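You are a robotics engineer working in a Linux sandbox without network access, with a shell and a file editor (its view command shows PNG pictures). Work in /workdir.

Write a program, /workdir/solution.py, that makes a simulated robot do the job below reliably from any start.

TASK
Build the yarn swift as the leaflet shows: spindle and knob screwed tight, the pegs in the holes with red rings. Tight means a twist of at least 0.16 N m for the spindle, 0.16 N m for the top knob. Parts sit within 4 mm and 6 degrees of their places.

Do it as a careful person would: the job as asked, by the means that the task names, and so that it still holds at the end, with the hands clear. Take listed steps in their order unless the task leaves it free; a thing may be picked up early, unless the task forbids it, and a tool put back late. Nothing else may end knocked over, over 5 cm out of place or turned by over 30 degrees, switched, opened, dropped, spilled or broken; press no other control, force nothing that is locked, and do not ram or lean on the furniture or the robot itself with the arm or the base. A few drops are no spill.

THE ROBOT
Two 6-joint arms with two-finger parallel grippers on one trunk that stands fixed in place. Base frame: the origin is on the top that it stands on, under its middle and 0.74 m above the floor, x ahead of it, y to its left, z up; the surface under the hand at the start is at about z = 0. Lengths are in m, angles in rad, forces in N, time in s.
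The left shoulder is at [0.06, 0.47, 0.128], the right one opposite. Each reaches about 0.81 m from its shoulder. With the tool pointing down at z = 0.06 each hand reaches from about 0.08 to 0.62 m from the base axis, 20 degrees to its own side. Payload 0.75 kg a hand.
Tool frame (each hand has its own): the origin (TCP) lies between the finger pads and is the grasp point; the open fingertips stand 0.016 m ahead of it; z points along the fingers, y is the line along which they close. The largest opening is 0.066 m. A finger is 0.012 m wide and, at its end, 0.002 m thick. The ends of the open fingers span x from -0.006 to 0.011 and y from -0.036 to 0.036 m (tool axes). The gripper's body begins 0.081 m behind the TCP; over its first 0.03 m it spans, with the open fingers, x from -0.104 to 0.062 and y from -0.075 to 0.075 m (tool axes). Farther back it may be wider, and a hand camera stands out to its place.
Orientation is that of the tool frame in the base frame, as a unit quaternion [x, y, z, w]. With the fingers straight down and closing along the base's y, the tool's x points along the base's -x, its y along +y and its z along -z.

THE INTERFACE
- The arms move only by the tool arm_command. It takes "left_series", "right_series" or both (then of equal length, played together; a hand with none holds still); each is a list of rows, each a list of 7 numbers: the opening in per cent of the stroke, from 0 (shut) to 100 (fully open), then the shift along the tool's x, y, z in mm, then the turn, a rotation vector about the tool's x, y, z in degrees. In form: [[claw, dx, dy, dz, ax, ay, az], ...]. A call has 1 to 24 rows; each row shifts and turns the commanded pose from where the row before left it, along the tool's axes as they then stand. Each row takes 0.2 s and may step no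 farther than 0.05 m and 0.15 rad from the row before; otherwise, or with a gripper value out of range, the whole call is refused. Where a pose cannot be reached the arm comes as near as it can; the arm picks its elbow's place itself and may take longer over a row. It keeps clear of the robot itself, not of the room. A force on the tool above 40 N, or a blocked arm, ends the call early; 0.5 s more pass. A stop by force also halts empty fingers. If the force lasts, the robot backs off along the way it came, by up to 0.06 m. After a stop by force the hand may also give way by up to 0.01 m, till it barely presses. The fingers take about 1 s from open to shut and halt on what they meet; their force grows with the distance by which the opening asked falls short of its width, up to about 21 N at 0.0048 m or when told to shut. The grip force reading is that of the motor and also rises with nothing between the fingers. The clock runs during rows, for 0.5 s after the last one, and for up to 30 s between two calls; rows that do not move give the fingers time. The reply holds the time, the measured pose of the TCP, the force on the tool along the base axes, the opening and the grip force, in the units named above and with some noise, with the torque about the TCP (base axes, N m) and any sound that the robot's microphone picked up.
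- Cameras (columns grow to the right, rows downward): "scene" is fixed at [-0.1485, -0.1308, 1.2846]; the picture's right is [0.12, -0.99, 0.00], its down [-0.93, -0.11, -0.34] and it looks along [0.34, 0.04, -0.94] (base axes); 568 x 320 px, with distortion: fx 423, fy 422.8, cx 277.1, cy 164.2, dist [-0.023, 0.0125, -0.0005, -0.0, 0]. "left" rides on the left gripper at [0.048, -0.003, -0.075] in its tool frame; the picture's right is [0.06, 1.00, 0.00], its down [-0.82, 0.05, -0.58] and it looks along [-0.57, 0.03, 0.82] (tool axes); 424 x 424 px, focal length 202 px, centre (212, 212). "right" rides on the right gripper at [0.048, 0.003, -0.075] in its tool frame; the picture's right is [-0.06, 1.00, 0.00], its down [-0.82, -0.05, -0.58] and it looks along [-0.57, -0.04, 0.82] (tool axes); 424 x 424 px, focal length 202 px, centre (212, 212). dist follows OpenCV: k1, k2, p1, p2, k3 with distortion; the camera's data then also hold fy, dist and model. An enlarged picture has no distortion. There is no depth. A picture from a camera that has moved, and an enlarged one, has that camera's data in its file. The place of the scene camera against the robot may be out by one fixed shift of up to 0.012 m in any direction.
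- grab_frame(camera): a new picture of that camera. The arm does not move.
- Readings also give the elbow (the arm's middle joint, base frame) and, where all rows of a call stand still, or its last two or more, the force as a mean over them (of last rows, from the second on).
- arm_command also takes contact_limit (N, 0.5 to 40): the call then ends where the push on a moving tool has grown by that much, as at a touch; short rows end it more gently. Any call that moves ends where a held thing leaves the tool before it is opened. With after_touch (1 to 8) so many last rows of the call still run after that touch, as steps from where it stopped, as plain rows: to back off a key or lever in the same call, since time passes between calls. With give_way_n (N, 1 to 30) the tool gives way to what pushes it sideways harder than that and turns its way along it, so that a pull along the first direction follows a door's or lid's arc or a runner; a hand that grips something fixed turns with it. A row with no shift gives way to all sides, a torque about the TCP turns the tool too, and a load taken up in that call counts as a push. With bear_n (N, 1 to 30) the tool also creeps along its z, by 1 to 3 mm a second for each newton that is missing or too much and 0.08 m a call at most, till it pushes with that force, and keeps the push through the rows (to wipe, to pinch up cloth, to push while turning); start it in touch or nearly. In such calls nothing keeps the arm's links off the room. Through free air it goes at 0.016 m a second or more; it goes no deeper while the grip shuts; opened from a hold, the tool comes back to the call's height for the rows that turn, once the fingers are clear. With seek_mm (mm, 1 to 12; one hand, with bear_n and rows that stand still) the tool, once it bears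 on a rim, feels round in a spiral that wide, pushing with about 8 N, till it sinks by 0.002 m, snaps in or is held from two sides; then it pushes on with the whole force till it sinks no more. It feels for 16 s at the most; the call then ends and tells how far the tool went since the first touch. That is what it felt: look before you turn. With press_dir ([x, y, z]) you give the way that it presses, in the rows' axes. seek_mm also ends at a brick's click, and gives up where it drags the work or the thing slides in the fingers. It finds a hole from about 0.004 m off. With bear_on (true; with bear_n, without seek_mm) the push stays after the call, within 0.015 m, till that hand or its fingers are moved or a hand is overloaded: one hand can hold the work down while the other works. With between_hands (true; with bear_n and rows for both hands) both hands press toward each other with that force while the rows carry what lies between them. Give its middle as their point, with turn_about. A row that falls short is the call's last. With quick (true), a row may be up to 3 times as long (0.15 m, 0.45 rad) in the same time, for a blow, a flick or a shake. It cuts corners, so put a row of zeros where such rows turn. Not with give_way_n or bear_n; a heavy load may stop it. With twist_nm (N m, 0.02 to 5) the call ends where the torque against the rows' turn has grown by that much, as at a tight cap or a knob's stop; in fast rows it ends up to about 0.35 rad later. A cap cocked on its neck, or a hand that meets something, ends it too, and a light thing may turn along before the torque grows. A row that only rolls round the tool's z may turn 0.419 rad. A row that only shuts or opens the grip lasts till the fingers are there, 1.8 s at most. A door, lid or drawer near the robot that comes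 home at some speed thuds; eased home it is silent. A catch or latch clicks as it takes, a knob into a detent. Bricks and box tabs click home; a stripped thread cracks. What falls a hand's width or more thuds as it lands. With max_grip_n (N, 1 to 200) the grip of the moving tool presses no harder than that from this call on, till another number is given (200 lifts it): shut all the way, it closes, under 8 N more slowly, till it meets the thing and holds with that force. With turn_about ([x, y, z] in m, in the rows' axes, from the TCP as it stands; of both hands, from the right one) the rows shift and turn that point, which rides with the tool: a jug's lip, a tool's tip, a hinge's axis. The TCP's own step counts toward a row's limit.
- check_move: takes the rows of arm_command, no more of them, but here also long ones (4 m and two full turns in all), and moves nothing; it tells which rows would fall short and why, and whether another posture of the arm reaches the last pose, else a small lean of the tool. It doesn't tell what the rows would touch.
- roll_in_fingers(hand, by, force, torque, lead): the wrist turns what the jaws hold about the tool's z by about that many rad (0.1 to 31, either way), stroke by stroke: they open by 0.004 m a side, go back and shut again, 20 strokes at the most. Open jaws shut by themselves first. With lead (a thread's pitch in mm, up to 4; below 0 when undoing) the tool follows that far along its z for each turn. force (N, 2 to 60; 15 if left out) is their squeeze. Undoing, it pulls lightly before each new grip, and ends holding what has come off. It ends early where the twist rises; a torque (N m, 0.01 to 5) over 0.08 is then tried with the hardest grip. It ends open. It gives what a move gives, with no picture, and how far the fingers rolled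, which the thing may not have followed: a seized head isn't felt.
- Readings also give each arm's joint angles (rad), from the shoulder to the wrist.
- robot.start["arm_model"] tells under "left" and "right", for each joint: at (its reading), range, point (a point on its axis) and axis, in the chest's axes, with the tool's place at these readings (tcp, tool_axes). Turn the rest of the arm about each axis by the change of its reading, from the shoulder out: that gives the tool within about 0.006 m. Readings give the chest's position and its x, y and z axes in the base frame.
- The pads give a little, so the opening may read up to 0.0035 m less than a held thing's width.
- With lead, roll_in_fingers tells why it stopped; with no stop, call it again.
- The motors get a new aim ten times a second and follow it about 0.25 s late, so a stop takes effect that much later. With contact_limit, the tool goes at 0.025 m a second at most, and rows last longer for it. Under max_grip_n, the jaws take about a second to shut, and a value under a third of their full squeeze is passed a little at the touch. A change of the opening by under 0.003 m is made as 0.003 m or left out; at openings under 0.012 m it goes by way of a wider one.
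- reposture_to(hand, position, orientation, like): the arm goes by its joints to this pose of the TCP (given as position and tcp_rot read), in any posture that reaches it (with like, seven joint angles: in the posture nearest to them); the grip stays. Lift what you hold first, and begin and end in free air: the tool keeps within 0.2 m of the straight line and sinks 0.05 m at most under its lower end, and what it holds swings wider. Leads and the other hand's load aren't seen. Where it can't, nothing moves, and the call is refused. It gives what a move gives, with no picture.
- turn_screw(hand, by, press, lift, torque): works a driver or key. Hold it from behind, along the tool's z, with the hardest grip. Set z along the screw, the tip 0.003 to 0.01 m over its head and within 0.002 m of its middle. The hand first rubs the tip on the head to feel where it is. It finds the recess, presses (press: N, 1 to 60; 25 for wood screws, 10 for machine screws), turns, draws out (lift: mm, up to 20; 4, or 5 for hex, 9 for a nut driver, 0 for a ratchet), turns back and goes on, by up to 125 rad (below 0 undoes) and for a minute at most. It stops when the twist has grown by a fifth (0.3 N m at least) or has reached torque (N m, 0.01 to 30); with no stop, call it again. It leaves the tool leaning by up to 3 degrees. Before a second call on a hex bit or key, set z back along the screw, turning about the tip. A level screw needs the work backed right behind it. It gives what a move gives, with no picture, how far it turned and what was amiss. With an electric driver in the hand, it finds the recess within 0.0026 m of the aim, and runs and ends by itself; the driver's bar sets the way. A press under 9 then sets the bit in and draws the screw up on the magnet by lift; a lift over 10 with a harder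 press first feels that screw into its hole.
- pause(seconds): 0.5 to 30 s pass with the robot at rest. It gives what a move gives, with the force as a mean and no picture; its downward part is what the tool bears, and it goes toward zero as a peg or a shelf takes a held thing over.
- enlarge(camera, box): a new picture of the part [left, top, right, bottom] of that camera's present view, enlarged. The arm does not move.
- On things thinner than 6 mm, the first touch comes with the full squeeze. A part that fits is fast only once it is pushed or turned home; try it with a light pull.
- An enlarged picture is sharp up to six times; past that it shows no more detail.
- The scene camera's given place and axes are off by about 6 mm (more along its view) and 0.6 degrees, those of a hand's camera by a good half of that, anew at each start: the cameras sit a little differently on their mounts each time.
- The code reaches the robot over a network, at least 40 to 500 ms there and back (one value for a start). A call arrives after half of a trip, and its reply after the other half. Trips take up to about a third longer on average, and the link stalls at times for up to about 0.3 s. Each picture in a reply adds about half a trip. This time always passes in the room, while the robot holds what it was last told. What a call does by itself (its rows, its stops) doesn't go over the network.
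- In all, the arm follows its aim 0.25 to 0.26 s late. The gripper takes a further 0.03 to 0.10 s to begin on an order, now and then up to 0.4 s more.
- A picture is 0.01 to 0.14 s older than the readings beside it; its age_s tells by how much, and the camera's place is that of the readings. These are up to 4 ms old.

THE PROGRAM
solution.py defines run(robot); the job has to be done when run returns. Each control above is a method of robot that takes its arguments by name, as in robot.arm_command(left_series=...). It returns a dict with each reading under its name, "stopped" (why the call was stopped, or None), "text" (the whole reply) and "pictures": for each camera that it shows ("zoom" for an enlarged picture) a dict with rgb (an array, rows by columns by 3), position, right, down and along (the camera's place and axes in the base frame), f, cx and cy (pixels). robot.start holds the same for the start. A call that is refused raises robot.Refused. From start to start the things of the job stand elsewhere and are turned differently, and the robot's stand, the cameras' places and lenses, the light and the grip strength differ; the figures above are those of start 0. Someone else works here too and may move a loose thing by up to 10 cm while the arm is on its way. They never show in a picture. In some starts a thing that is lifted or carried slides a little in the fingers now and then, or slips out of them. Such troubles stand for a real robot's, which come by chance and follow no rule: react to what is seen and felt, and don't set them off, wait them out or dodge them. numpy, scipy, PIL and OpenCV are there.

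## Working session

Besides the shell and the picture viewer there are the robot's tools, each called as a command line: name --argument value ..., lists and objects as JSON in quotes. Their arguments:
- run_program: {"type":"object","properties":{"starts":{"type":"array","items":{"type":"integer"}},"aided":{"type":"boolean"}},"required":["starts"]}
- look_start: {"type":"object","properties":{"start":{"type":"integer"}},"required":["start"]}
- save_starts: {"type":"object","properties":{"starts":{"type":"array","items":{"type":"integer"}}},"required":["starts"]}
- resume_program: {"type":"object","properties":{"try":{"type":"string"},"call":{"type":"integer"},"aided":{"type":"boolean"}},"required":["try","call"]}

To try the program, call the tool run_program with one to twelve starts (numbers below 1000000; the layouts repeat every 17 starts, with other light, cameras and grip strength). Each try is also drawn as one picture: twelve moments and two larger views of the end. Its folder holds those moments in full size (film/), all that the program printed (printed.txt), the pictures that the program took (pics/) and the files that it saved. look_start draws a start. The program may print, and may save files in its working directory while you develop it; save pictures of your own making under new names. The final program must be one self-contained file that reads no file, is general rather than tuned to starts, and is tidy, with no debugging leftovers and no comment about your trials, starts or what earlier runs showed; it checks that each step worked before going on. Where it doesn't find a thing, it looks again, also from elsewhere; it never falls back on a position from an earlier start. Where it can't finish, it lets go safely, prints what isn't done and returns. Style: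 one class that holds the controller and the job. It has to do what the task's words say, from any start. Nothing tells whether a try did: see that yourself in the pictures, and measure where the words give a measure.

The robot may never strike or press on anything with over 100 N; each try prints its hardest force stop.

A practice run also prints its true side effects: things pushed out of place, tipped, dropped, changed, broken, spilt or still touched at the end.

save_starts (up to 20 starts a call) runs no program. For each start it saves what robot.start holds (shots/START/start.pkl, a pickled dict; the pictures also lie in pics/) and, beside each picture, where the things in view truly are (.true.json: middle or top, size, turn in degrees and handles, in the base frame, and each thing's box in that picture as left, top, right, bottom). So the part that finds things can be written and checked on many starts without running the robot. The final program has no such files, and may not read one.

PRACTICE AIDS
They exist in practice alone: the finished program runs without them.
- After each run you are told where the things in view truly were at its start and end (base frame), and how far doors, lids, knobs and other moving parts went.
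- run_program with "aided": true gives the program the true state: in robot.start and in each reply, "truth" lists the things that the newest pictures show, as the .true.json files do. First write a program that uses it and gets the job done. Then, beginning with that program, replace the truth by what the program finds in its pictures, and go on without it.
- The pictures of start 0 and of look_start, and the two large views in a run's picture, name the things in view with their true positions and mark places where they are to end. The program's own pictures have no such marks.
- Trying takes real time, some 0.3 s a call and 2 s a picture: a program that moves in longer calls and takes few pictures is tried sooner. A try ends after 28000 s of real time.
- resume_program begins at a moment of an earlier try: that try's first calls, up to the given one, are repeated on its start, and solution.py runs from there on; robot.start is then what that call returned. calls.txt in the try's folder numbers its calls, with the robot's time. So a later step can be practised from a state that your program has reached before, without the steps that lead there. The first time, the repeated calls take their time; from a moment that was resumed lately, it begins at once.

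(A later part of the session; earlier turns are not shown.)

```bash
cd /workdir; cat src/a_*.py src/b_*.py src/c_v*.py
```

```text
"""Builds the yarn swift of the leaflet with two arms and their hand cameras.

The arms first calibrate themselves from pictures of the table. Every part is
then found by its colour, measured by fitting its edges, picked with a planned
grip, measured again in the fingers and put in its place. Lengths are in m and
angles in rad; poses are 4 x 4 matrices.
"""
import contextlib
import itertools
import re
from types import SimpleNamespace as Record

import cv2
import numpy as np
from scipy.spatial.transform import Rotation

MM = 0.001
DEG = np.pi / 180
UP = np.array([0.0, 0.0, 1.0])
SIDES = {"right": -1, "left": 1}
OTHER = {"right": "left", "left": "right"}


# ---------------------------------------------------------------- geometry

def turn(axis, angle):
    """The pose that turns by angle about the x, y or z axis."""
    i, j = {"x": (1, 2), "y": (2, 0), "z": (0, 1)}[axis]
    pose = np.eye(4)
    pose[i, i] = pose[j, j] = np.cos(angle)
    pose[j, i] = np.sin(angle)
    pose[i, j] = -pose[j, i]
    return pose


def shift(x, y, z):
    pose = np.eye(4)
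    pose[:3, 3] = x, y, z
    return pose


def nudge(step):
    """The pose of a shift and a rotation vector, six numbers in all."""
    pose = shift(*step[:3])
    pose[:3, :3] = Rotation.from_rotvec(step[3:]).as_matrix()
    return pose


def step_of(pose):
    return np.r_[pose[:3, 3], Rotation.from_matrix(pose[:3, :3]).as_rotvec()]


def invert(pose):
    result = np.eye(4)
    result[:3, :3] = pose[:3, :3].T
    result[:3, 3] = -pose[:3, 3] @ pose[:3, :3]
    return result


def carry(pose, points):
    return np.asarray(points) @ pose[:3, :3].T + pose[:3, 3]


def unit(vectors):
    return vectors / (np.linalg.norm(vectors, axis=-1, keepdims=True) + 1e-12)


def pointing(point, yaw, pitch=0.0):
    """A tool pose that points down and leans by pitch toward the direction yaw."""
    return shift(*point) @ turn("z", yaw) @ turn("y", np.pi - pitch)


def yaw_of(pose):
    return np.arctan2(pose[1, 0], pose[0, 0])


def tilt_of(pose):
    return np.arccos(np.clip(pose[2, 2], -1, 1))


def block(pose, x, y, z, rounded=False):
    """An obstacle: a box with these spans in pose, or the upright cylinder in it."""
    low, high = np.array([x, y, z], float).T
    return invert(pose @ shift(*(low + high) / 2)), (high - low) / 2, rounded


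def column(pose, radius, z):
    return block(pose, (-radius, radius), (-radius, radius), z, True)


def all_distances(blocks, points):
    """For each block the signed distance of each point from it."""
    frames, halves, rounded = (np.array(item) for item in zip(*blocks))
    local = np.abs(points @ frames[:, :3, :3].transpose(0, 2, 1) + frames[:, None, :3, 3])
    local[rounded, :, 0] = np.hypot(local[rounded, :, 0], local[rounded, :, 1])
    local[rounded, :, 1] = 0
    over = local - halves[:, None]
    outside = np.sqrt((np.maximum(over, 0) ** 2).sum(2))
    return outside + np.minimum(over.max(2), 0)


def distances(blocks, points):
    return all_distances(blocks, points).min(0)


# --------------------------------------------------------------- the robot

UPPER_ARM, ELBOW_BEND, FOREARM, HAND = 0.3059, 0.1959, 0.3, 0.1997
FRICTION = np.array([7, 9, 6, 6, 5, 6]) * 1e-3  # how far each joint trails its command
FULL_GAP = 66 * MM
FINGERTIP = np.array([2.5, 0, 16]) * MM


def shoulder(hand):
    return np.array([0.06, 0.47 * SIDES[hand], 0.128])


def forward(hand, q):
    """The tool pose for heading, shoulder, elbow and the three wrist angles."""
    upper = shift(*shoulder(hand)) @ turn("z", q[0]) @ turn("y", q[1] + ELBOW_BEND)
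    lower = upper @ shift(0, 0, UPPER_ARM) @ turn("y", q[2] - ELBOW_BEND)
    wrist = lower @ shift(0, 0, FOREARM) @ turn("z", q[3]) @ turn("y", q[4])
    return wrist @ turn("z", q[5]) @ shift(0, 0, HAND)


def joints_for(hand, pose):
    """The joint angles with the elbow up; beyond reach, those of the stretched arm."""
    x, y, z = pose[:3, 3] - HAND * pose[:3, 2] - shoulder(hand)
    heading, out = np.arctan2(y, x), np.hypot(x, y)
    span = np.clip(np.hypot(out, z), 0.05, UPPER_ARM + FOREARM - 1e-6)
    lean = np.arctan2(out, z) - np.arccos((UPPER_ARM**2 + span**2 - FOREARM**2) / (2 * UPPER_ARM * span))
    bend = np.arccos((span**2 - UPPER_ARM**2 - FOREARM**2) / (2 * UPPER_ARM * FOREARM))
    wrist = (turn("z", heading) @ turn("y", lean + bend))[:3, :3].T @ pose[:3, :3]
    return np.array([heading, lean - ELBOW_BEND, bend + ELBOW_BEND, np.arctan2(wrist[1, 2], wrist[0, 2]),
                     np.arccos(np.clip(wrist[2, 2], -1, 1)), np.arctan2(wrist[2, 1], -wrist[2, 0])])


def joint_range(hand):
    """The part of the joints' ranges that is used; the trunk limits the inward heading."""
    heading = (-1.0, 1.32) if hand == "right" else (-1.32, 1.0)
    return np.array([heading, (-1.0, 1.17), (0.5, 2.85), (-2.6, 2.6), (0.2, 2.12), (-2.92, 2.92)]).T


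def hand_balls():
    """Balls (x, y, z, radius) that cover one finger, and those that cover the hand's body."""
    finger = []
    for z, low, high, radius in ((14.5, -4, 9, 1.5), (10, -6, 10, 2.5), (5, -8, 11, 3.5), (-2, -11, 13, 5),
                                 (-10, -15, 15, 7), (-20, -19, 17, 10), (-33, -26, 23, 12),
                                 (-48, -30, 28, 14), (-64, -30, 28, 14)):
        finger += [(x, radius, z, radius) for x in np.linspace(low + radius, high - radius, 3)]
    body = [(x, y, -87, 15) for x in (-21, -2, 17) for y in np.linspace(-62, 62, 7)]
    body += [(50, 0, -82, 17), (33, 0, -95, 15), (-45, 0, -115, 20)]
    body += [(x, y, z, 20) for x in (-94, -72) for y in (-9, 9) for z in (-111, -122)]
    body += [(-8, 0, -120, 33), (0, 0, -150, 40), (0, 0, -180, 42), (0, 0, -205, 42)]
    return np.array(finger) * MM, np.array(body) * MM


FINGER_BALLS, BODY_BALLS = hand_balls()


def tool_balls(tool, gap):
    finger = FINGER_BALLS + [0, gap / 2, 0, 0]
    balls = np.vstack([finger, finger * [1, -1, 1, 1], BODY_BALLS])
    return np.c_[carry(tool, balls[:, :3]), balls[:, 3]]


def arm_balls(hand, q, gap):
    """Balls that cover the whole arm, and the tool pose."""
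    tool = forward(hand, q)
    elbow = shoulder(hand) + UPPER_ARM * (turn("z", q[0]) @ turn("y", q[1] + ELBOW_BEND))[:3, 2]
    wrist = tool[:3, 3] - HAND * tool[:3, 2]
    links = np.vstack([np.linspace(wrist, elbow, 8), np.linspace(elbow, shoulder(hand), 8)[1:4]])
    return np.vstack([tool_balls(tool, gap), np.c_[links, np.full(len(links), 0.042)]]), tool


def robot_blocks():
    """The camera post and the arms' bases."""
    blocks = [column(np.eye(4), 0.055, (0, 0.1)), column(np.eye(4), 0.03, (0, 1.0))]
    for hand in SIDES:
        base = shift(*shoulder(hand)[:2], 0)
        blocks += [column(base, 0.11, (0, 0.035)), column(base, 0.065, (0, 0.19))]
    return blocks


def ball_distance(first, second):
    """The least distance between two sets of balls."""
    square = (first[:, :3]**2).sum(1)[:, None] + (second[:, :3]**2).sum(1) - 2 * first[:, :3] @ second[:, :3].T
    return (np.sqrt(np.maximum(square, 0)) - first[:, 3:] - second[:, 3]).min()


# --------------------------------------------------------------- the parts

def ring_points(centre, radius, count):
    angles = (np.arange(count) + 0.5) * 2 * np.pi / count
    radial = np.c_[np.cos(angles), np.sin(angles), np.zeros(count)]
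    return np.asarray(centre) + radius * radial, np.cross(UP, radial)


def line_points(start, end, spacing):
    count = max(2, int(np.linalg.norm(end - start) / spacing))
    points = start + np.outer((np.arange(count) + 0.5) / count, end - start)
    return points, np.tile(unit(end - start), (count, 1))


def turned(colour, profile, columns, bore=0.0, marks=(), smooth=False):
    """A round part from its outline (radius, z) and the circles marked on it, all in mm.

    The corners of a smooth outline show only where they stand against the background."""
    profile, bore = np.array(profile) * MM, bore * MM
    circles = [ring_points([0, 0, z], r, int(np.clip(r / MM * 3, 16, 90)))
               for r, z in [*profile, *np.reshape(marks, (-1, 2)) * MM]]

    def inside(points):
        radius = np.hypot(points[..., 0], points[..., 1]) + 0.1 * MM
        return (radius < np.interp(points[..., 2], profile[:, 1], profile[:, 0], -1, -1)) & (radius > bore)

    def edges(eye):
        found = list(circles)
        for index, (points, tangents) in enumerate(circles[:len(profile) * smooth]):
            free = ~inside(points + 4 * MM * unit(points - eye))
            found[index] = points[free], tangents[free]
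        for (r0, z0), (r1, z1) in zip(profile, profile[1:]):
            grazing = (r0 + (r1 - r0) * (eye[2] - z0) / max(z1 - z0, 1e-9)) / np.hypot(*eye[:2])
            if z1 - z0 > MM and abs(grazing) < 1:
                for angle in np.arctan2(eye[1], eye[0]) + np.array([-1, 1]) * np.arccos(grazing):
                    radial = np.array([np.cos(angle), np.sin(angle), 0])
                    found.append(line_points(r0 * radial + z0 * UP, r1 * radial + z1 * UP, 1.5 * MM))
        return [np.vstack(item) for item in zip(*found)]

    height = profile[-1, 1]
    skin = [ring_points([0, 0, z * MM], r * MM, 8)[0] for r, low, high in columns
            for z in np.linspace(low, high, 2 + int((high - low) / 15))]
    return Record(colour=colour, inside=inside, edges=edges, round=True, skin=np.vstack(skin),
                  middle=height / 2 * UP, size=np.hypot(height / 2, profile[:, 0].max()),
                  blocks=lambda pose: [column(pose, r * MM, (low * MM, high * MM)) for r, low, high in columns])


def plank(colour, length, width, height, holes=(), notch=None):
    """A flat part that lies along x, with holes (x, radius) and a notch (from z, to z), all in mm."""
    x, y, z = length / 2 * MM, width / 2 * MM, height * MM
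    holes = np.reshape(holes, (-1, 2)) * MM
    low, high = np.array(notch or (0, 0)) * MM
    half = 15.5 * MM if notch else 0
    floor, mouth = (low, high) if low else (high, low)
    outline = [(-x, z - mouth), (-x, mouth), (-half, mouth), (-half, floor)][:4 if notch else 2] if notch \
        else [(-x, 0), (-x, z)]
    outline += [(-a, b) for a, b in outline[::-1]]
    lines = [((a, side, b), (c, side, d)) for (a, b), (c, d) in zip(outline, np.roll(outline, 1, 0))
             for side in (-y, y)] + [((a, -y, b), (a, y, b)) for a, b in outline]
    found = [line_points(np.array(a), np.array(b), max(2 * MM, abs(a[0] - b[0]) / 40)) for a, b in lines]
    for at, radius in holes:
        faces = (floor, z - mouth) if notch and at == 0 else (0, z)
        found += [ring_points([at, 0, face], radius, 24 if at == 0 else 12) for face in faces]
    found = [np.vstack(item) for item in zip(*found)]

    def inside(points):
        along, across, up = np.abs(points[..., 0]), np.abs(points[..., 1]), points[..., 2]
        solid = (along < x) & (across < y) & (up > 0) & (up < z) & ~((along < half) & (up > low) & (up < high))
        for at, radius in holes:
            solid &= np.hypot(points[..., 0] - at, across) > radius + 0.1 * MM
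        return solid

    skin = np.array(list(itertools.product(np.linspace(-x, x, int(length / 14)), (-y, y), (0, z))))
    return Record(colour=colour, inside=inside, edges=lambda eye: found, round=False, skin=skin,
                  middle=z / 2 * UP, size=np.hypot(x, y),
                  blocks=lambda pose: [block(pose, (-x, x), (-y, y), (0, z))])


def joined(things):
    """One shape, in the axes of the first, for things that are fixed to each other."""
    parts = [(thing.shape, invert(things[0].pose) @ thing.pose) for thing in things]

    def edges(eye):
        found = [(pose, *shape.edges(carry(invert(pose), eye))) for shape, pose in parts]
        return (np.vstack([carry(pose, points) for pose, points, _ in found]),
                np.vstack([tangents @ pose[:3, :3].T for pose, _, tangents in found]))

    return Record(edges=edges, middle=things[0].shape.middle,
                  inside=lambda points: np.any([shape.inside(carry(invert(pose), points)) for shape, pose in parts], 0))


FOOT_TOP = 34 * MM
PEG_HOLES = [side * at * MM for side in (-1, 1) for at in (120, 150, 180)]
ARM_HOLES = [(0, 5.3)] + [(at / MM, 4.7) for at in PEG_HOLES]
SHAPES = {
    "foot": turned("pale", [(75, 0), (75, 27), (67, 34)], [(75, 0, 34)], marks=[(8, 34), (4, 34)], smooth=True),
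    "spindle": turned("brown", [(3, 0), (4, 1.5), (4, 10.3), (14.5, 10.3), (14.5, 31.5), (5, 31.5), (5, 59), (4, 59),
                                (4, 67.5), (3, 69)], [(4, 0, 10), (15, 10, 32), (5, 32, 69)]),
    "washer": turned("white", [(16, 0.8), (16, 6.8), (15, 8)], [(16, 0, 8)], 5.5, [(5.5, 7), (6, 8)]),
    "pale arm": plank("pale", 400, 30, 18, ARM_HOLES, (9, 18)),
    "dark arm": plank("brown", 400, 30, 18, ARM_HOLES, (0, 9)),
    "knob": turned("red", [(14.3, 0), (14.7, 17.5), (11.75, 24)], [(15, 0, 24)], marks=[(4.3, 0)]),
    "peg": turned("pale", [(4.75, 0), (4.75, 16), (8, 16), (8, 88), (10.4, 93.7), (10.4, 100), (6, 106)],
                  [(5, 0, 16), (8, 16, 88), (10.5, 88, 106)]),
    "rack": plank("pale", 150, 60, 24),
}


def resting(name, height, tilt=0.0):
    """The part's pose with its middle at this height (mm) over the origin, tipped by tilt (degrees) about x."""
    return shift(0, 0, height * MM) @ turn("x", tilt * DEG) @ shift(*-SHAPES[name].middle)


ARM_RESTS = [(21, 0), (9, 0), (27, 90), (27, -90), (15, 90), (15, -90), (18, 30), (18, -30), (21, 180), (9, 180)]
RESTS = {name: [resting(name, *rest) for rest in rests] for name, rests in {
    "foot": [(17, 0)], "rack": [(12, 0)], "pale arm": ARM_RESTS, "dark arm": ARM_RESTS,
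    "peg": [(61, 0), (9, 88)], "spindle": [(14.5, 90), (12, 104), (18, 76)],
    "knob": [(12, 0), (12, 180), (14.5, 90)], "washer": [(4, 0), (16, 90)]}.items()}


def grips(width, place, pitches, ahead=0.0, rolls=(0,), final=True, cost=0.0):
    """Tool poses in a part's axes that hold its point place (mm) this far ahead of the TCP, at several pitches."""
    return [Record(width=width * MM, final=final, cost=cost + 0.006 * abs(pitch) * final,
                   tool=shift(*np.array(place) * MM) @ turn("x", roll * DEG) @ turn("y", (180 - pitch) * DEG)
                   @ shift(-FINGERTIP[0] * (pitch != 0), 0, -(ahead + 4 * abs(np.sin(2 * pitch * DEG))) * MM))
            for pitch in pitches for roll in rolls]


ARM_GRIPS = (grips(30, (32, 0, 9), (0, -12, 12, -25, 25, -38), 10)
             + grips(18, (45, 0, 9), (0, -20, 20, -35), 9, (90, -90), False)
             + grips(30, (45, 0, 9), (0, -20, 20, -35), 10, (180,), False))
GRIPS = {
    "spindle": grips(29, (0, 0, 21), (0,), 13) + grips(29, (0, 0, 17), (90, -90, 108, -108, 125, -125), 5, final=False)
    + grips(10, (0, 0, 49), (90, -90, 65, -65), 8, final=False, cost=1.0),
    "washer": grips(32, (0, 0, 4.5), (0, -12, 12, -24, 24, -36, 36, -48, 48), 13),
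    "pale arm": ARM_GRIPS,
    "dark arm": ARM_GRIPS,
    "knob": grips(29, (0, 0, 12), (0,), 8) + grips(29, (0, 0, 12), (-15, 15, -30, 30, -45, 45, 90, -90), 6, final=False)
    + grips(29, (0, 0, 9), (180, 155, -155), 10, final=False),
    "peg": grips(21, (0, 0, 97), (0, -12, 15, 30, 42), 4) + grips(16, (0, 0, 58), (55, -70, -90), 9, cost=0.4)
    + grips(16, (0, 0, 58), (90,), 9, final=False),
}


def seat(height, depth, nose=0.0, yaw=0.0):
    """Where a part sits on the foot (a peg: on its hole), how deep it goes on, and how high its leading end is; in mm."""
    return Record(place=shift(0, 0, height * MM) @ turn("z", yaw), depth=depth * MM, nose=nose * MM * UP)


SEATS = {"spindle": seat(24, 10), "washer": seat(56, 37), "pale arm": seat(64, 29), "dark arm": seat(64, 20, 9, np.pi / 2),
         "knob": seat(83, 10), "peg": seat(2, 16)}
STROKE = 5.2  # how far the wrist rolls in one stroke
PITCH = 1.25 * MM
TIGHT = 0.22  # N m beyond the torque that is read while a screw runs free
RUNNING_PRESS = 4  # N
GIVE = np.array([0.3, 0.3, 0.7]) * MM  # how far the command is moved for each N that is read too much
SCREWS = ("spindle", "knob")
ROCKING = (0, -2 * DEG, 2 * DEG)  # how an arm may tilt on the spindle
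ARMS = ("pale arm", "dark arm")


# ------------------------------------------------------------------ vision

def project(picture, points):
    """Pixel places (column, row) and depths of points."""
    local = carry(invert(picture.camera), points)
    depth = np.maximum(local[..., 2:], 1e-3)
    return local[..., :2] / depth * picture.f + picture.centre, local[..., 2]


def features(picture):
    """Rays, in the camera's axes, and descriptors of the picture's key points outside the robot."""
    bright = cv2.erode(cv2.medianBlur(picture.rgb.max(2), 9), np.ones((9, 9))) > 70
    sift = cv2.SIFT_create(1500, contrastThreshold=0.012)
    keys, marks = sift.detectAndCompute(cv2.cvtColor(picture.rgb, cv2.COLOR_RGB2GRAY), bright.astype(np.uint8))
    if len(keys) < 2:
        return np.zeros((2, 3)), np.zeros((2, 128))
    places = (np.array([key.pt for key in keys]) - 0.25 - picture.centre) / picture.f
    return unit(np.c_[places, np.ones(len(keys))]), np.sqrt(marks / marks.sum(1, keepdims=True))


def meet(cameras, matches):
    """For matched rays: where they meet, their depths, the sine between them and how far they miss, as an angle."""
    first, second = (cameras[matches[:, k].astype(int)] for k in (0, 1))
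    ray_a = np.einsum("nij,nj->ni", first[:, :3, :3], matches[:, 2:5])
    ray_b = np.einsum("nij,nj->ni", second[:, :3, :3], matches[:, 5:8])
    base = second[:, :3, 3] - first[:, :3, 3]
    normal, plane_a, plane_b = np.cross(ray_a, ray_b), np.cross(base, ray_a), np.cross(base, ray_b)
    square = (normal**2).sum(1) + 1e-12
    depths = np.array([(plane_b * normal).sum(1), (plane_a * normal).sum(1)]) / square
    miss = (plane_a * ray_b).sum(1) / np.sqrt((plane_a**2 + plane_b**2).sum(1) + 1e-12)
    return first[:, :3, 3] + ray_a * depths[0, :, None], depths, np.sqrt(square), miss


def match_pictures(pictures):
    """Rows of (picture, picture, ray, ray) for key points that two pictures share."""
    found = [features(picture) for picture in pictures]
    cameras = np.array([picture.camera for picture in pictures])
    rows = [np.zeros((0, 8))]
    for i, j in itertools.combinations(range(len(pictures)), 2):
        gaps = 1 - found[i][1] @ found[j][1].T
        best, runner_up = np.partition(gaps, 1, axis=1)[:, :2].T
        nearest = gaps.argmin(1)
        kept = np.flatnonzero((best < 0.56 * runner_up) & (gaps.argmin(0)[nearest] == np.arange(len(gaps))))
        matches = np.c_[np.tile((i, j), (len(kept), 1)), found[i][0][kept], found[j][0][nearest[kept]]]
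        _, depths, sine, miss = meet(cameras, matches)
        likely = (np.abs(miss) < 0.12) & (depths.min(0) > 0.12) & (depths.max(0) < 1) & (sine > 0.1)
        if likely.sum() >= 10:
            rows.append(matches[likely])
    return np.vstack(rows)
```

```bash
cd /workdir; cat src/c_x.py src/c_y.py
```

```text
def sample(image, places):
    """The image's values at pixel places, which may lie between pixels."""
    flat = places.reshape(len(places), -1, 2).astype(np.float32)
    values = cv2.remap(image, flat, None, cv2.INTER_LINEAR, borderMode=cv2.BORDER_REPLICATE)
    return values.reshape(places.shape[:-1] + image.shape[2:])


def in_view(picture, points, blocks=()):
    """Which points lie in the picture and behind neither the robot nor the blocks."""
    places, depth = project(picture, points)
    shown = (depth > 0.02) & (places.min(1) > 2) & (places.max(1) < len(picture.rgb) - 3)
    eye = picture.camera[:3, 3]
    rays, balls = points[shown] - eye, picture.robot[:, :3] - eye
    along = unit(rays) @ balls.T
    hidden = ((balls**2).sum(1) - along**2 < picture.robot[:, 3]**2) & (along < np.linalg.norm(rays, axis=1)[:, None])
    hidden = (hidden & (along > 0.03)).any(1)
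    if len(blocks) and len(rays):
        steps = points[shown, None] - unit(rays)[:, None] * np.linspace(0.006, 0.15, 16)[:, None]
        middle = steps.mean(0)
        near = all_distances(blocks, middle).min(1) < np.linalg.norm(steps - middle, axis=2).max()
        if near.any():
            gaps = distances(list(itertools.compress(blocks, near)), steps.reshape(-1, 3))
            hidden |= (gaps.reshape(len(rays), -1) < 0).any(1)
    shown[shown] = ~hidden
    return shown


def outline(picture, shape, pose, blocks=()):
    """Points of the shape's edges that the picture shows, and their tangents, in the shape's axes."""
    eye = carry(invert(pose), picture.camera[:3, 3])
    points, tangents = shape.edges(eye)
    steps = points[:, None] + unit(eye - points)[:, None] * np.geomspace(0.5 * MM, 0.15, 26)[:, None]
    shown = ~shape.inside(steps).any(1)
    shown[shown] = in_view(picture, carry(pose, points[shown]), blocks)
    return points[shown], tangents[shown]


def drawn(picture, pose, points, tangents):
    """The pixel places and depths of edge points, and the edges' normals in the picture."""
    places, depth = project(picture, carry(pose, points))
    along = project(picture, carry(pose, points + 1e-4 * tangents))[0] - places
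    return places, depth, unit(along)[:, ::-1] * (1, -1)


def nearest_edges(picture, places, normals, reach):
    """How far along its normal each place lies from a clear edge, and how clear and near that is (0 to 1)."""
    stride = max(1.0, np.median(reach) / 4)
    steps = np.arange(-10, 11) * stride
    tangents = normals[:, None, None, ::-1] * (1, -1)
    grid = places[:, None, None] + normals[:, None, None] * steps[:, None, None] \
        + tangents * np.linspace(-2, 2, 5)[:, None] * stride
    profile = sample(picture.tone, grid).mean(2)
    slope = np.linalg.norm(profile[:, 2:] - profile[:, :-2], axis=2)
    before, peak, after = slope[:, :-2], slope[:, 1:-1], slope[:, 2:]
    offsets = steps[2:-2] + 0.5 * stride * (before - after) / np.minimum(before - 2 * peak + after, -1e-6)
    weights = ((peak >= before) & (peak > after)) * peak**2 / (peak**2 + 0.08**2)
    weights = weights * np.exp(-0.5 * (offsets / reach[:, None])**2)
    best = np.arange(len(places)), weights.argmax(1)
    return offsets[best], weights[best]


def fit(pictures, shape, pose, spread, reach=3 * MM, blocks=(), frame=None):
    """Move the shape till its edges lie on those of the pictures. Returns its pose and how well they do (0 to 1).

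    spread tells how far it may shift along and turn about the axes of frame (else upright ones in its middle)."""
    frame = shift(*carry(pose, shape.middle)) if frame is None else frame
    first, values, quality = pose, np.zeros(6), 0.0
    spread = np.asarray(spread, float)
    for index, width in enumerate(np.r_[np.geomspace(reach, 0.3 * MM, 10), 0.3 * MM, 0.3 * MM]):
        if index % 4 == 0:
            outlines = [(picture, *outline(picture, shape, pose, blocks)) for picture in pictures]
        normal, pull, found = np.eye(6), -values, []
        for picture, points, tangents in outlines:
            if len(points) < 5:
                continue
            places, depth, normals = drawn(picture, pose, points, tangents)
            pixels = np.maximum(width * picture.f / depth, 0.8)
            offsets, weights = nearest_edges(picture, places, normals, pixels)
            across = np.c_[normals, -(normals * (places - picture.centre)).sum(1) / picture.f]
            across = across * (picture.f / depth)[:, None] @ picture.camera[:3, :3].T @ frame[:3, :3]
            slopes = np.c_[across, np.cross(carry(invert(frame) @ pose, points), across)] * spread
            scaled = slopes.T * weights / pixels**2 * min(1, 60 / len(points))
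            normal, pull = normal + scaled @ slopes, pull + scaled @ offsets
            found.append(weights)
        if not found:
            return first, 0.0
        values = values + np.linalg.solve(normal, pull)
        pose = frame @ nudge(values * spread) @ invert(frame) @ first
        quality = np.concatenate(found).sum() / (sum(map(len, found)) + 10)
    return pose, quality


def best_fit(pictures, shape, poses, spread, reaches, blocks=(), frame=None):
    """The best of the fits from each of the poses and with each of the reaches (mm); near ties go to the earlier one."""
    fits = [fit(pictures, shape, pose, spread, reach * MM, blocks, frame) for pose in poses for reach in reaches]
    return next(item for item in fits if item[1] >= max(quality for _, quality in fits) - 0.005)


COLOURS = ("unknown", "table", "white", "pale", "brown", "red")
DIM, FAIR, CLEAR, PLAIN = 0.25, 0.36, 0.56, 0.7  # grades for how well a part is seen
CLOSE_UP_GRADES = {"rack": FAIR, "spindle": FAIR}
CELL = 4 * MM
LEVELS = np.array([4, 9, 15, 21, 27, 38, 48, 62, 78, 96]) * MM


def table_tone(pictures):
    """The table's colour in the pictures of one camera."""
    spots = np.array(list(itertools.product(np.linspace(0.1, 0.45, 15), np.linspace(-0.55, 0.3, 30), [0])))
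    tones = [sample(item.tone, project(item, spots[in_view(item, spots)])[0]) for item in pictures
             if in_view(item, spots).any()]
    tones = np.vstack(tones)
    redness = tones[:, 0] - tones[:, 1]
    return np.median(tones[redness < np.quantile(redness, 0.2) + 0.06], 0)


def colours(tone, table):
    """For each pixel its index in COLOURS."""
    tone = np.log(np.exp(tone) - 21) - np.log(np.exp(table) - 21)
    light, red, blue = tone[..., 1], tone[..., 0] - tone[..., 1], tone[..., 2] - tone[..., 1]
    rules = {"red": red > 0.65, "brown": (red > 0.25) & (blue + 1.5 * red > 0.4 + 0.15 * np.maximum(light + 0.4, 0)),
             "pale": (red > 0.2) & (blue < -0.03),
             "unknown": light < np.where(red < 0.06, -1.1, -0.55), "table": red < 0.07}
    return np.select(list(rules.values()), [COLOURS.index(name) for name in rules], COLOURS.index("white"))


def vote(pictures, low, counts):
    """For a grid of points over the table: how often the pictures show each colour there."""
    axes = [start + CELL * np.arange(count) for start, count in zip(low, counts)] + [LEVELS]
    points = np.stack(np.meshgrid(*axes, indexing="ij"), -1)
    votes = np.zeros((points.size // 3, len(COLOURS)), np.float32)
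    for picture in pictures:
        places, depth = project(picture, points.reshape(-1, 3))
        seen = np.flatnonzero((np.abs(places - len(picture.rgb) / 2).max(1) < len(picture.rgb) / 2 - 1) & (depth < 0.7))
        across, down = np.rint(places[seen]).astype(int).T
        votes[seen, colours(picture.tone, picture.table)[down, across]] += np.minimum(1, (0.3 / depth[seen])**2)
    return Record(low=np.array(low), votes=votes.reshape(points.shape[:3] + (-1,)))


def template(shape, rest):
    """Points inside the resting part and points close round it."""
    corners = carry(rest, shape.skin)
    spots = [np.arange(a - 10 * MM, b + 10 * MM, 2 * MM) for a, b in zip(corners.min(0)[:2], corners.max(0)[:2])]
    points = np.stack(np.meshgrid(*spots, LEVELS, indexing="ij"), -1)
    solid = shape.inside(carry(invert(rest), points)).astype(np.uint8)
    near, far = (cv2.dilate(solid, cv2.getStructuringElement(cv2.MORPH_ELLIPSE, (size, size))) for size in (5, 9))
    chosen = (points[solid > 0], points[far > near])
    return [item[np.random.default_rng(0).permutation(len(item))[:120]] for item in chosen]


def candidates(grid, name, taken, floor=0.0, rests=None):
    """Poses outside the blocks taken where the votes look like the part resting on floor, the best first."""
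    shape, votes = SHAPES[name], grid.votes
    own, table = votes[..., COLOURS.index(shape.colour)], votes[..., COLOURS.index("table")]
    solid = votes[..., 2:].sum(-1)
    share = own / (own + table + 0.3 * (solid - own) + 0.3)
    body = 0.7 * share + 0.3 * solid / (solid + table + 0.3)

    def look_up(volume, points, cells, yaws):
        spun = (points[:, 0] + 1j * points[:, 1]) * np.exp(1j * yaws)[..., None] / CELL
        x, y = (np.clip(np.rint(part).astype(np.int32) + cells[..., k, None], 0, volume.shape[k] - 1)
                for k, part in enumerate((spun.real, spun.imag)))
        return volume[x, y, LEVELS.searchsorted(points[:, 2])]

    found = []
    for rank, rest in enumerate(RESTS[name][:rests]):
        rest = shift(0, 0, floor) @ rest
        inner, outer = template(shape, rest)
        core = np.median(inner, 0) if shape.round else carry(rest, shape.middle)
        inner, outer = (points - core * (1, 1, 0) for points in (inner, outer))
        seeds = np.argwhere(share[:, :, np.abs(LEVELS - core[2]).argmin()] > 0.3).astype(np.int32)
        seeds = seeds[distances(taken, np.c_[grid.low + seeds * CELL, np.full(len(seeds), core[2])]) > 3 * MM]
        period = 2 * np.pi if shape.round else np.pi
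        yaws = np.arange(0, period, min(0.2, 7 * MM / shape.size))[:1 if shape.round and abs(rest[2, 2]) > 0.99 else None]
        rough = np.array([look_up(body, inner[:16], seeds, yaw).mean(1) - 0.5 * look_up(share, outer[:8], seeds, yaw).mean(1)
                          for yaw in yaws])
        turns, places = np.unravel_index(np.argsort(-rough, None)[:4000], rough.shape)
        cells, yaws = seeds[places], yaws[turns]
        round_it = np.sort(look_up(share, outer, cells, yaws), 1)
        scores = look_up(body, inner, cells, yaws).mean(1) - 0.4 * (round_it.mean(1) + round_it[:, 90:].mean(1))
        for _ in range(6):
            if len(scores) and scores.max() > 0.05:
                best = scores.argmax()
                pose = shift(*grid.low + cells[best] * CELL, 0) @ turn("z", yaws[best]) @ shift(*-core[:2], 0) @ rest
                found.append((scores[best] - 0.15 * (rank > 0), pose))
                near = np.linalg.norm(cells - cells[best], axis=1) * CELL < 0.012 + 0.3 * shape.size
                scores[near & (np.cos((yaws - yaws[best]) * 2 * np.pi / period) > 0.85)] = 0
    return [pose for _, pose in sorted(found, key=lambda item: -item[0])]


def colour_share(pictures, shape, pose, blocks):
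    """How much of the part, where it should be seen, has its colour and not the table's."""
    points = np.random.default_rng(0).uniform(shape.skin.min(0), shape.skin.max(0), (300, 3))
    points = carry(pose, points[shape.inside(points)])
    counts = np.zeros(len(COLOURS))
    for picture in pictures:
        across, down = np.rint(project(picture, points[in_view(picture, points, blocks)])[0]).astype(int).T
        counts += np.bincount(colours(picture.tone[down, across], picture.table), minlength=len(COLOURS))
    own, table = counts[COLOURS.index(shape.colour)], counts[COLOURS.index("table")]
    return own / (own + table + 0.4 * (counts[2:].sum() - own) + 1)


def halo_share(pictures, shape, pose):
    """How much of the part's colour shows close round it."""
    points = ring_points(carry(pose, shape.middle), shape.size + 6 * MM, 40)[0]
    shown = [colours(sample(item.tone, project(item, points)[0]), item.table)[in_view(item, points, shape.blocks(pose))]
             for item in pictures]
    shown = np.concatenate([[], *shown])
    return (shown == COLOURS.index(shape.colour)).sum() / (len(shown) + 1)


def best_views(pictures, shape, pose, blocks, count=5):
    points = carry(pose, shape.skin[::1 + len(shape.skin) // 24] * 0.9 + shape.middle * 0.1)
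    worth = [in_view(item, points, blocks).mean() * item.f / np.linalg.norm(points.mean(0) - item.camera[:3, 3])
             for item in pictures]
    return [pictures[index] for index in np.argsort(worth)[::-1][:count] if worth[index] > 0]


def grade(pictures, shape, pose, blocks, tries=0, sway=0.03):
    """Fit a resting part from pose and from places close by. Returns its pose and how well it shows (0 to 1)."""
    random = np.random.default_rng(0)
    spread = [0.01, 0.01, 0.003, sway, sway, 0.1]
    best, quality = fit(pictures, shape, pose, spread, blocks=blocks)
    for _ in range(tries):
        step = best[:3, :3] @ (random.normal(size=3) * (2 * MM + 0.025 * np.ptp(shape.skin, axis=0)))
        other = fit(pictures, shape, shift(*step * (1, 1, 0.3)) @ best, spread, blocks=blocks)
        if other[1] > quality + 0.02:
            best, quality = other
    if shape.colour in ("white", "red"):
        quality *= 1 - halo_share(pictures, shape, best)
    return best, quality * colour_share(pictures, shape, best, blocks)


def find(pictures, name, guesses, blocks):
    """The pose, near one of the guessed ones, in which the pictures show the part best, and its grade."""
    shape, best = SHAPES[name], (None, 0.0)
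    for index, pose in enumerate(guesses):
        views = best_views(pictures, shape, pose, blocks)
        pose, score = grade(views, shape, pose, blocks)
        if score > best[1] - 0.1 and 0.15 < score < CLEAR:
            pose, score = grade(views, shape, pose, blocks, 4, 0.1)
        if score > best[1] + 0.04:
            best = pose, score
        if best[1] > CLEAR - 0.01 * index:
            break
    return best


def leaflets(points):
    """Blocks for the tall flat things among the points, reaching away from the robot."""
    points = points[(points[:, 2] > 0.035) & (points[:, 2] < 0.45) & (points[:, 0] > 0.2) & (points[:, 0] < 0.85)]
    random, blocks = np.random.default_rng(0), []
    while len(points) > 40 and len(blocks) < 3:
        a, b, c = points[random.integers(len(points), size=(3, 600))]
        normals = unit(np.cross(b - a, c - a))
        close = (np.abs(points @ normals.T - (a * normals).sum(1)) < 3 * MM) * (np.abs(normals[:, 2]) < 0.85)
        close = close[:, (close.sum(0) * (np.abs(normals).sum(1) > 0.5)).argmax()]
        if close.sum() < 40:
            break
        middle = np.median(points[close], 0)
        normal = np.linalg.svd(points[close] - points[close].mean(0), full_matrices=False)[2][2]
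        normal *= np.sign(normal[:2] @ -middle[:2])
        side = unit(np.cross(UP, normal))
        frame = shift(*points[close].mean(0))
        frame[:3, :3] = np.transpose([side, np.cross(normal, side), normal])
        low, high = np.quantile(carry(invert(frame), points[close]), (0.004, 0.996), axis=0)
        blocks.append(block(frame, (low[0] - 0.04, high[0] + 0.04), (-0.5, high[1] + 0.04), (-0.2, 0.003)))
        points = points[distances(blocks, points) > 0.015]
    return blocks


def describe(shape, pose):
    return np.r_[carry(pose, shape.middle) / MM, yaw_of(pose) / DEG, tilt_of(pose) / DEG].round(1)


def upright_spin(shape, pose):
    """The same pose of a round part, spun so that its y axis is level."""
    return pose @ turn("z", np.arctan2(pose[2, 1], pose[2, 0])) if shape.round and abs(pose[2, 2]) < 0.95 else pose


def other_rests(thing):
    """The thing's pose, and the other ways in which it could rest at the same place."""
    shape, pose = thing.shape, thing.pose
    lying = shape.round and abs(pose[2, 2]) < 0.7
    yaw = np.arctan2(pose[0, 2], -pose[1, 2]) if lying else yaw_of(pose)
    place = shift(*carry(pose, shape.middle)[:2], FOOT_TOP * (carry(pose, shape.skin)[:, 2].min() > 0.028)) @ turn("z", yaw)
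    return [pose] + [place @ rest for rest in RESTS[thing.name] if lying or not shape.round or abs(rest[2, 2]) > 0.7]


def turned_over(thing):
    middle = shift(*thing.shape.middle)
    return thing.pose @ middle @ turn("x", np.pi) @ invert(middle)


def notch_evidence(pictures, shape, pose, blocks):
    """How many of the edge points round an arm's notch the pictures confirm, less those that they don't."""
    total = 0.0
    for picture in pictures:
        points, tangents = outline(picture, shape, pose, blocks)
        near = np.abs(points[:, 0]) < 17 * MM
        if near.any():
            places, depth, normals = drawn(picture, pose, points[near], tangents[near])
            total += (nearest_edges(picture, places, normals, np.maximum(0.5 * MM * picture.f / depth, 0.8))[1] - 0.35).sum()
    return total / max(len(pictures), 1)


def how_arm_lies(pictures, shape, poses, blocks):
    """The pose, about one of the poses, in which the pictures show an arm and its notch best."""
    guesses = [shift(*side * MM * unit(np.cross(UP, pose[:3, 0]))) @ pose for pose in poses for side in (0, -7, 7)]
    fits = [fit(pictures, shape, pose, (0.01, 0.01, 0.003, 0.03, 0.03, 0.1), 6 * MM, blocks) for pose in guesses]
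    return max(fits, key=lambda item: item[1] + 0.01 * notch_evidence(pictures, shape, item[0], blocks))[0]


def right_way_up(pictures, thing, blocks):
    """The thing's pose or that pose turned over, whichever the pictures show better."""
    graded = [grade(pictures, thing.shape, pose, blocks, 2) for pose in (thing.pose, turned_over(thing))]
    return max(graded, key=lambda item: item[1] + 0.02 * item[0][2, 2])[0]
```

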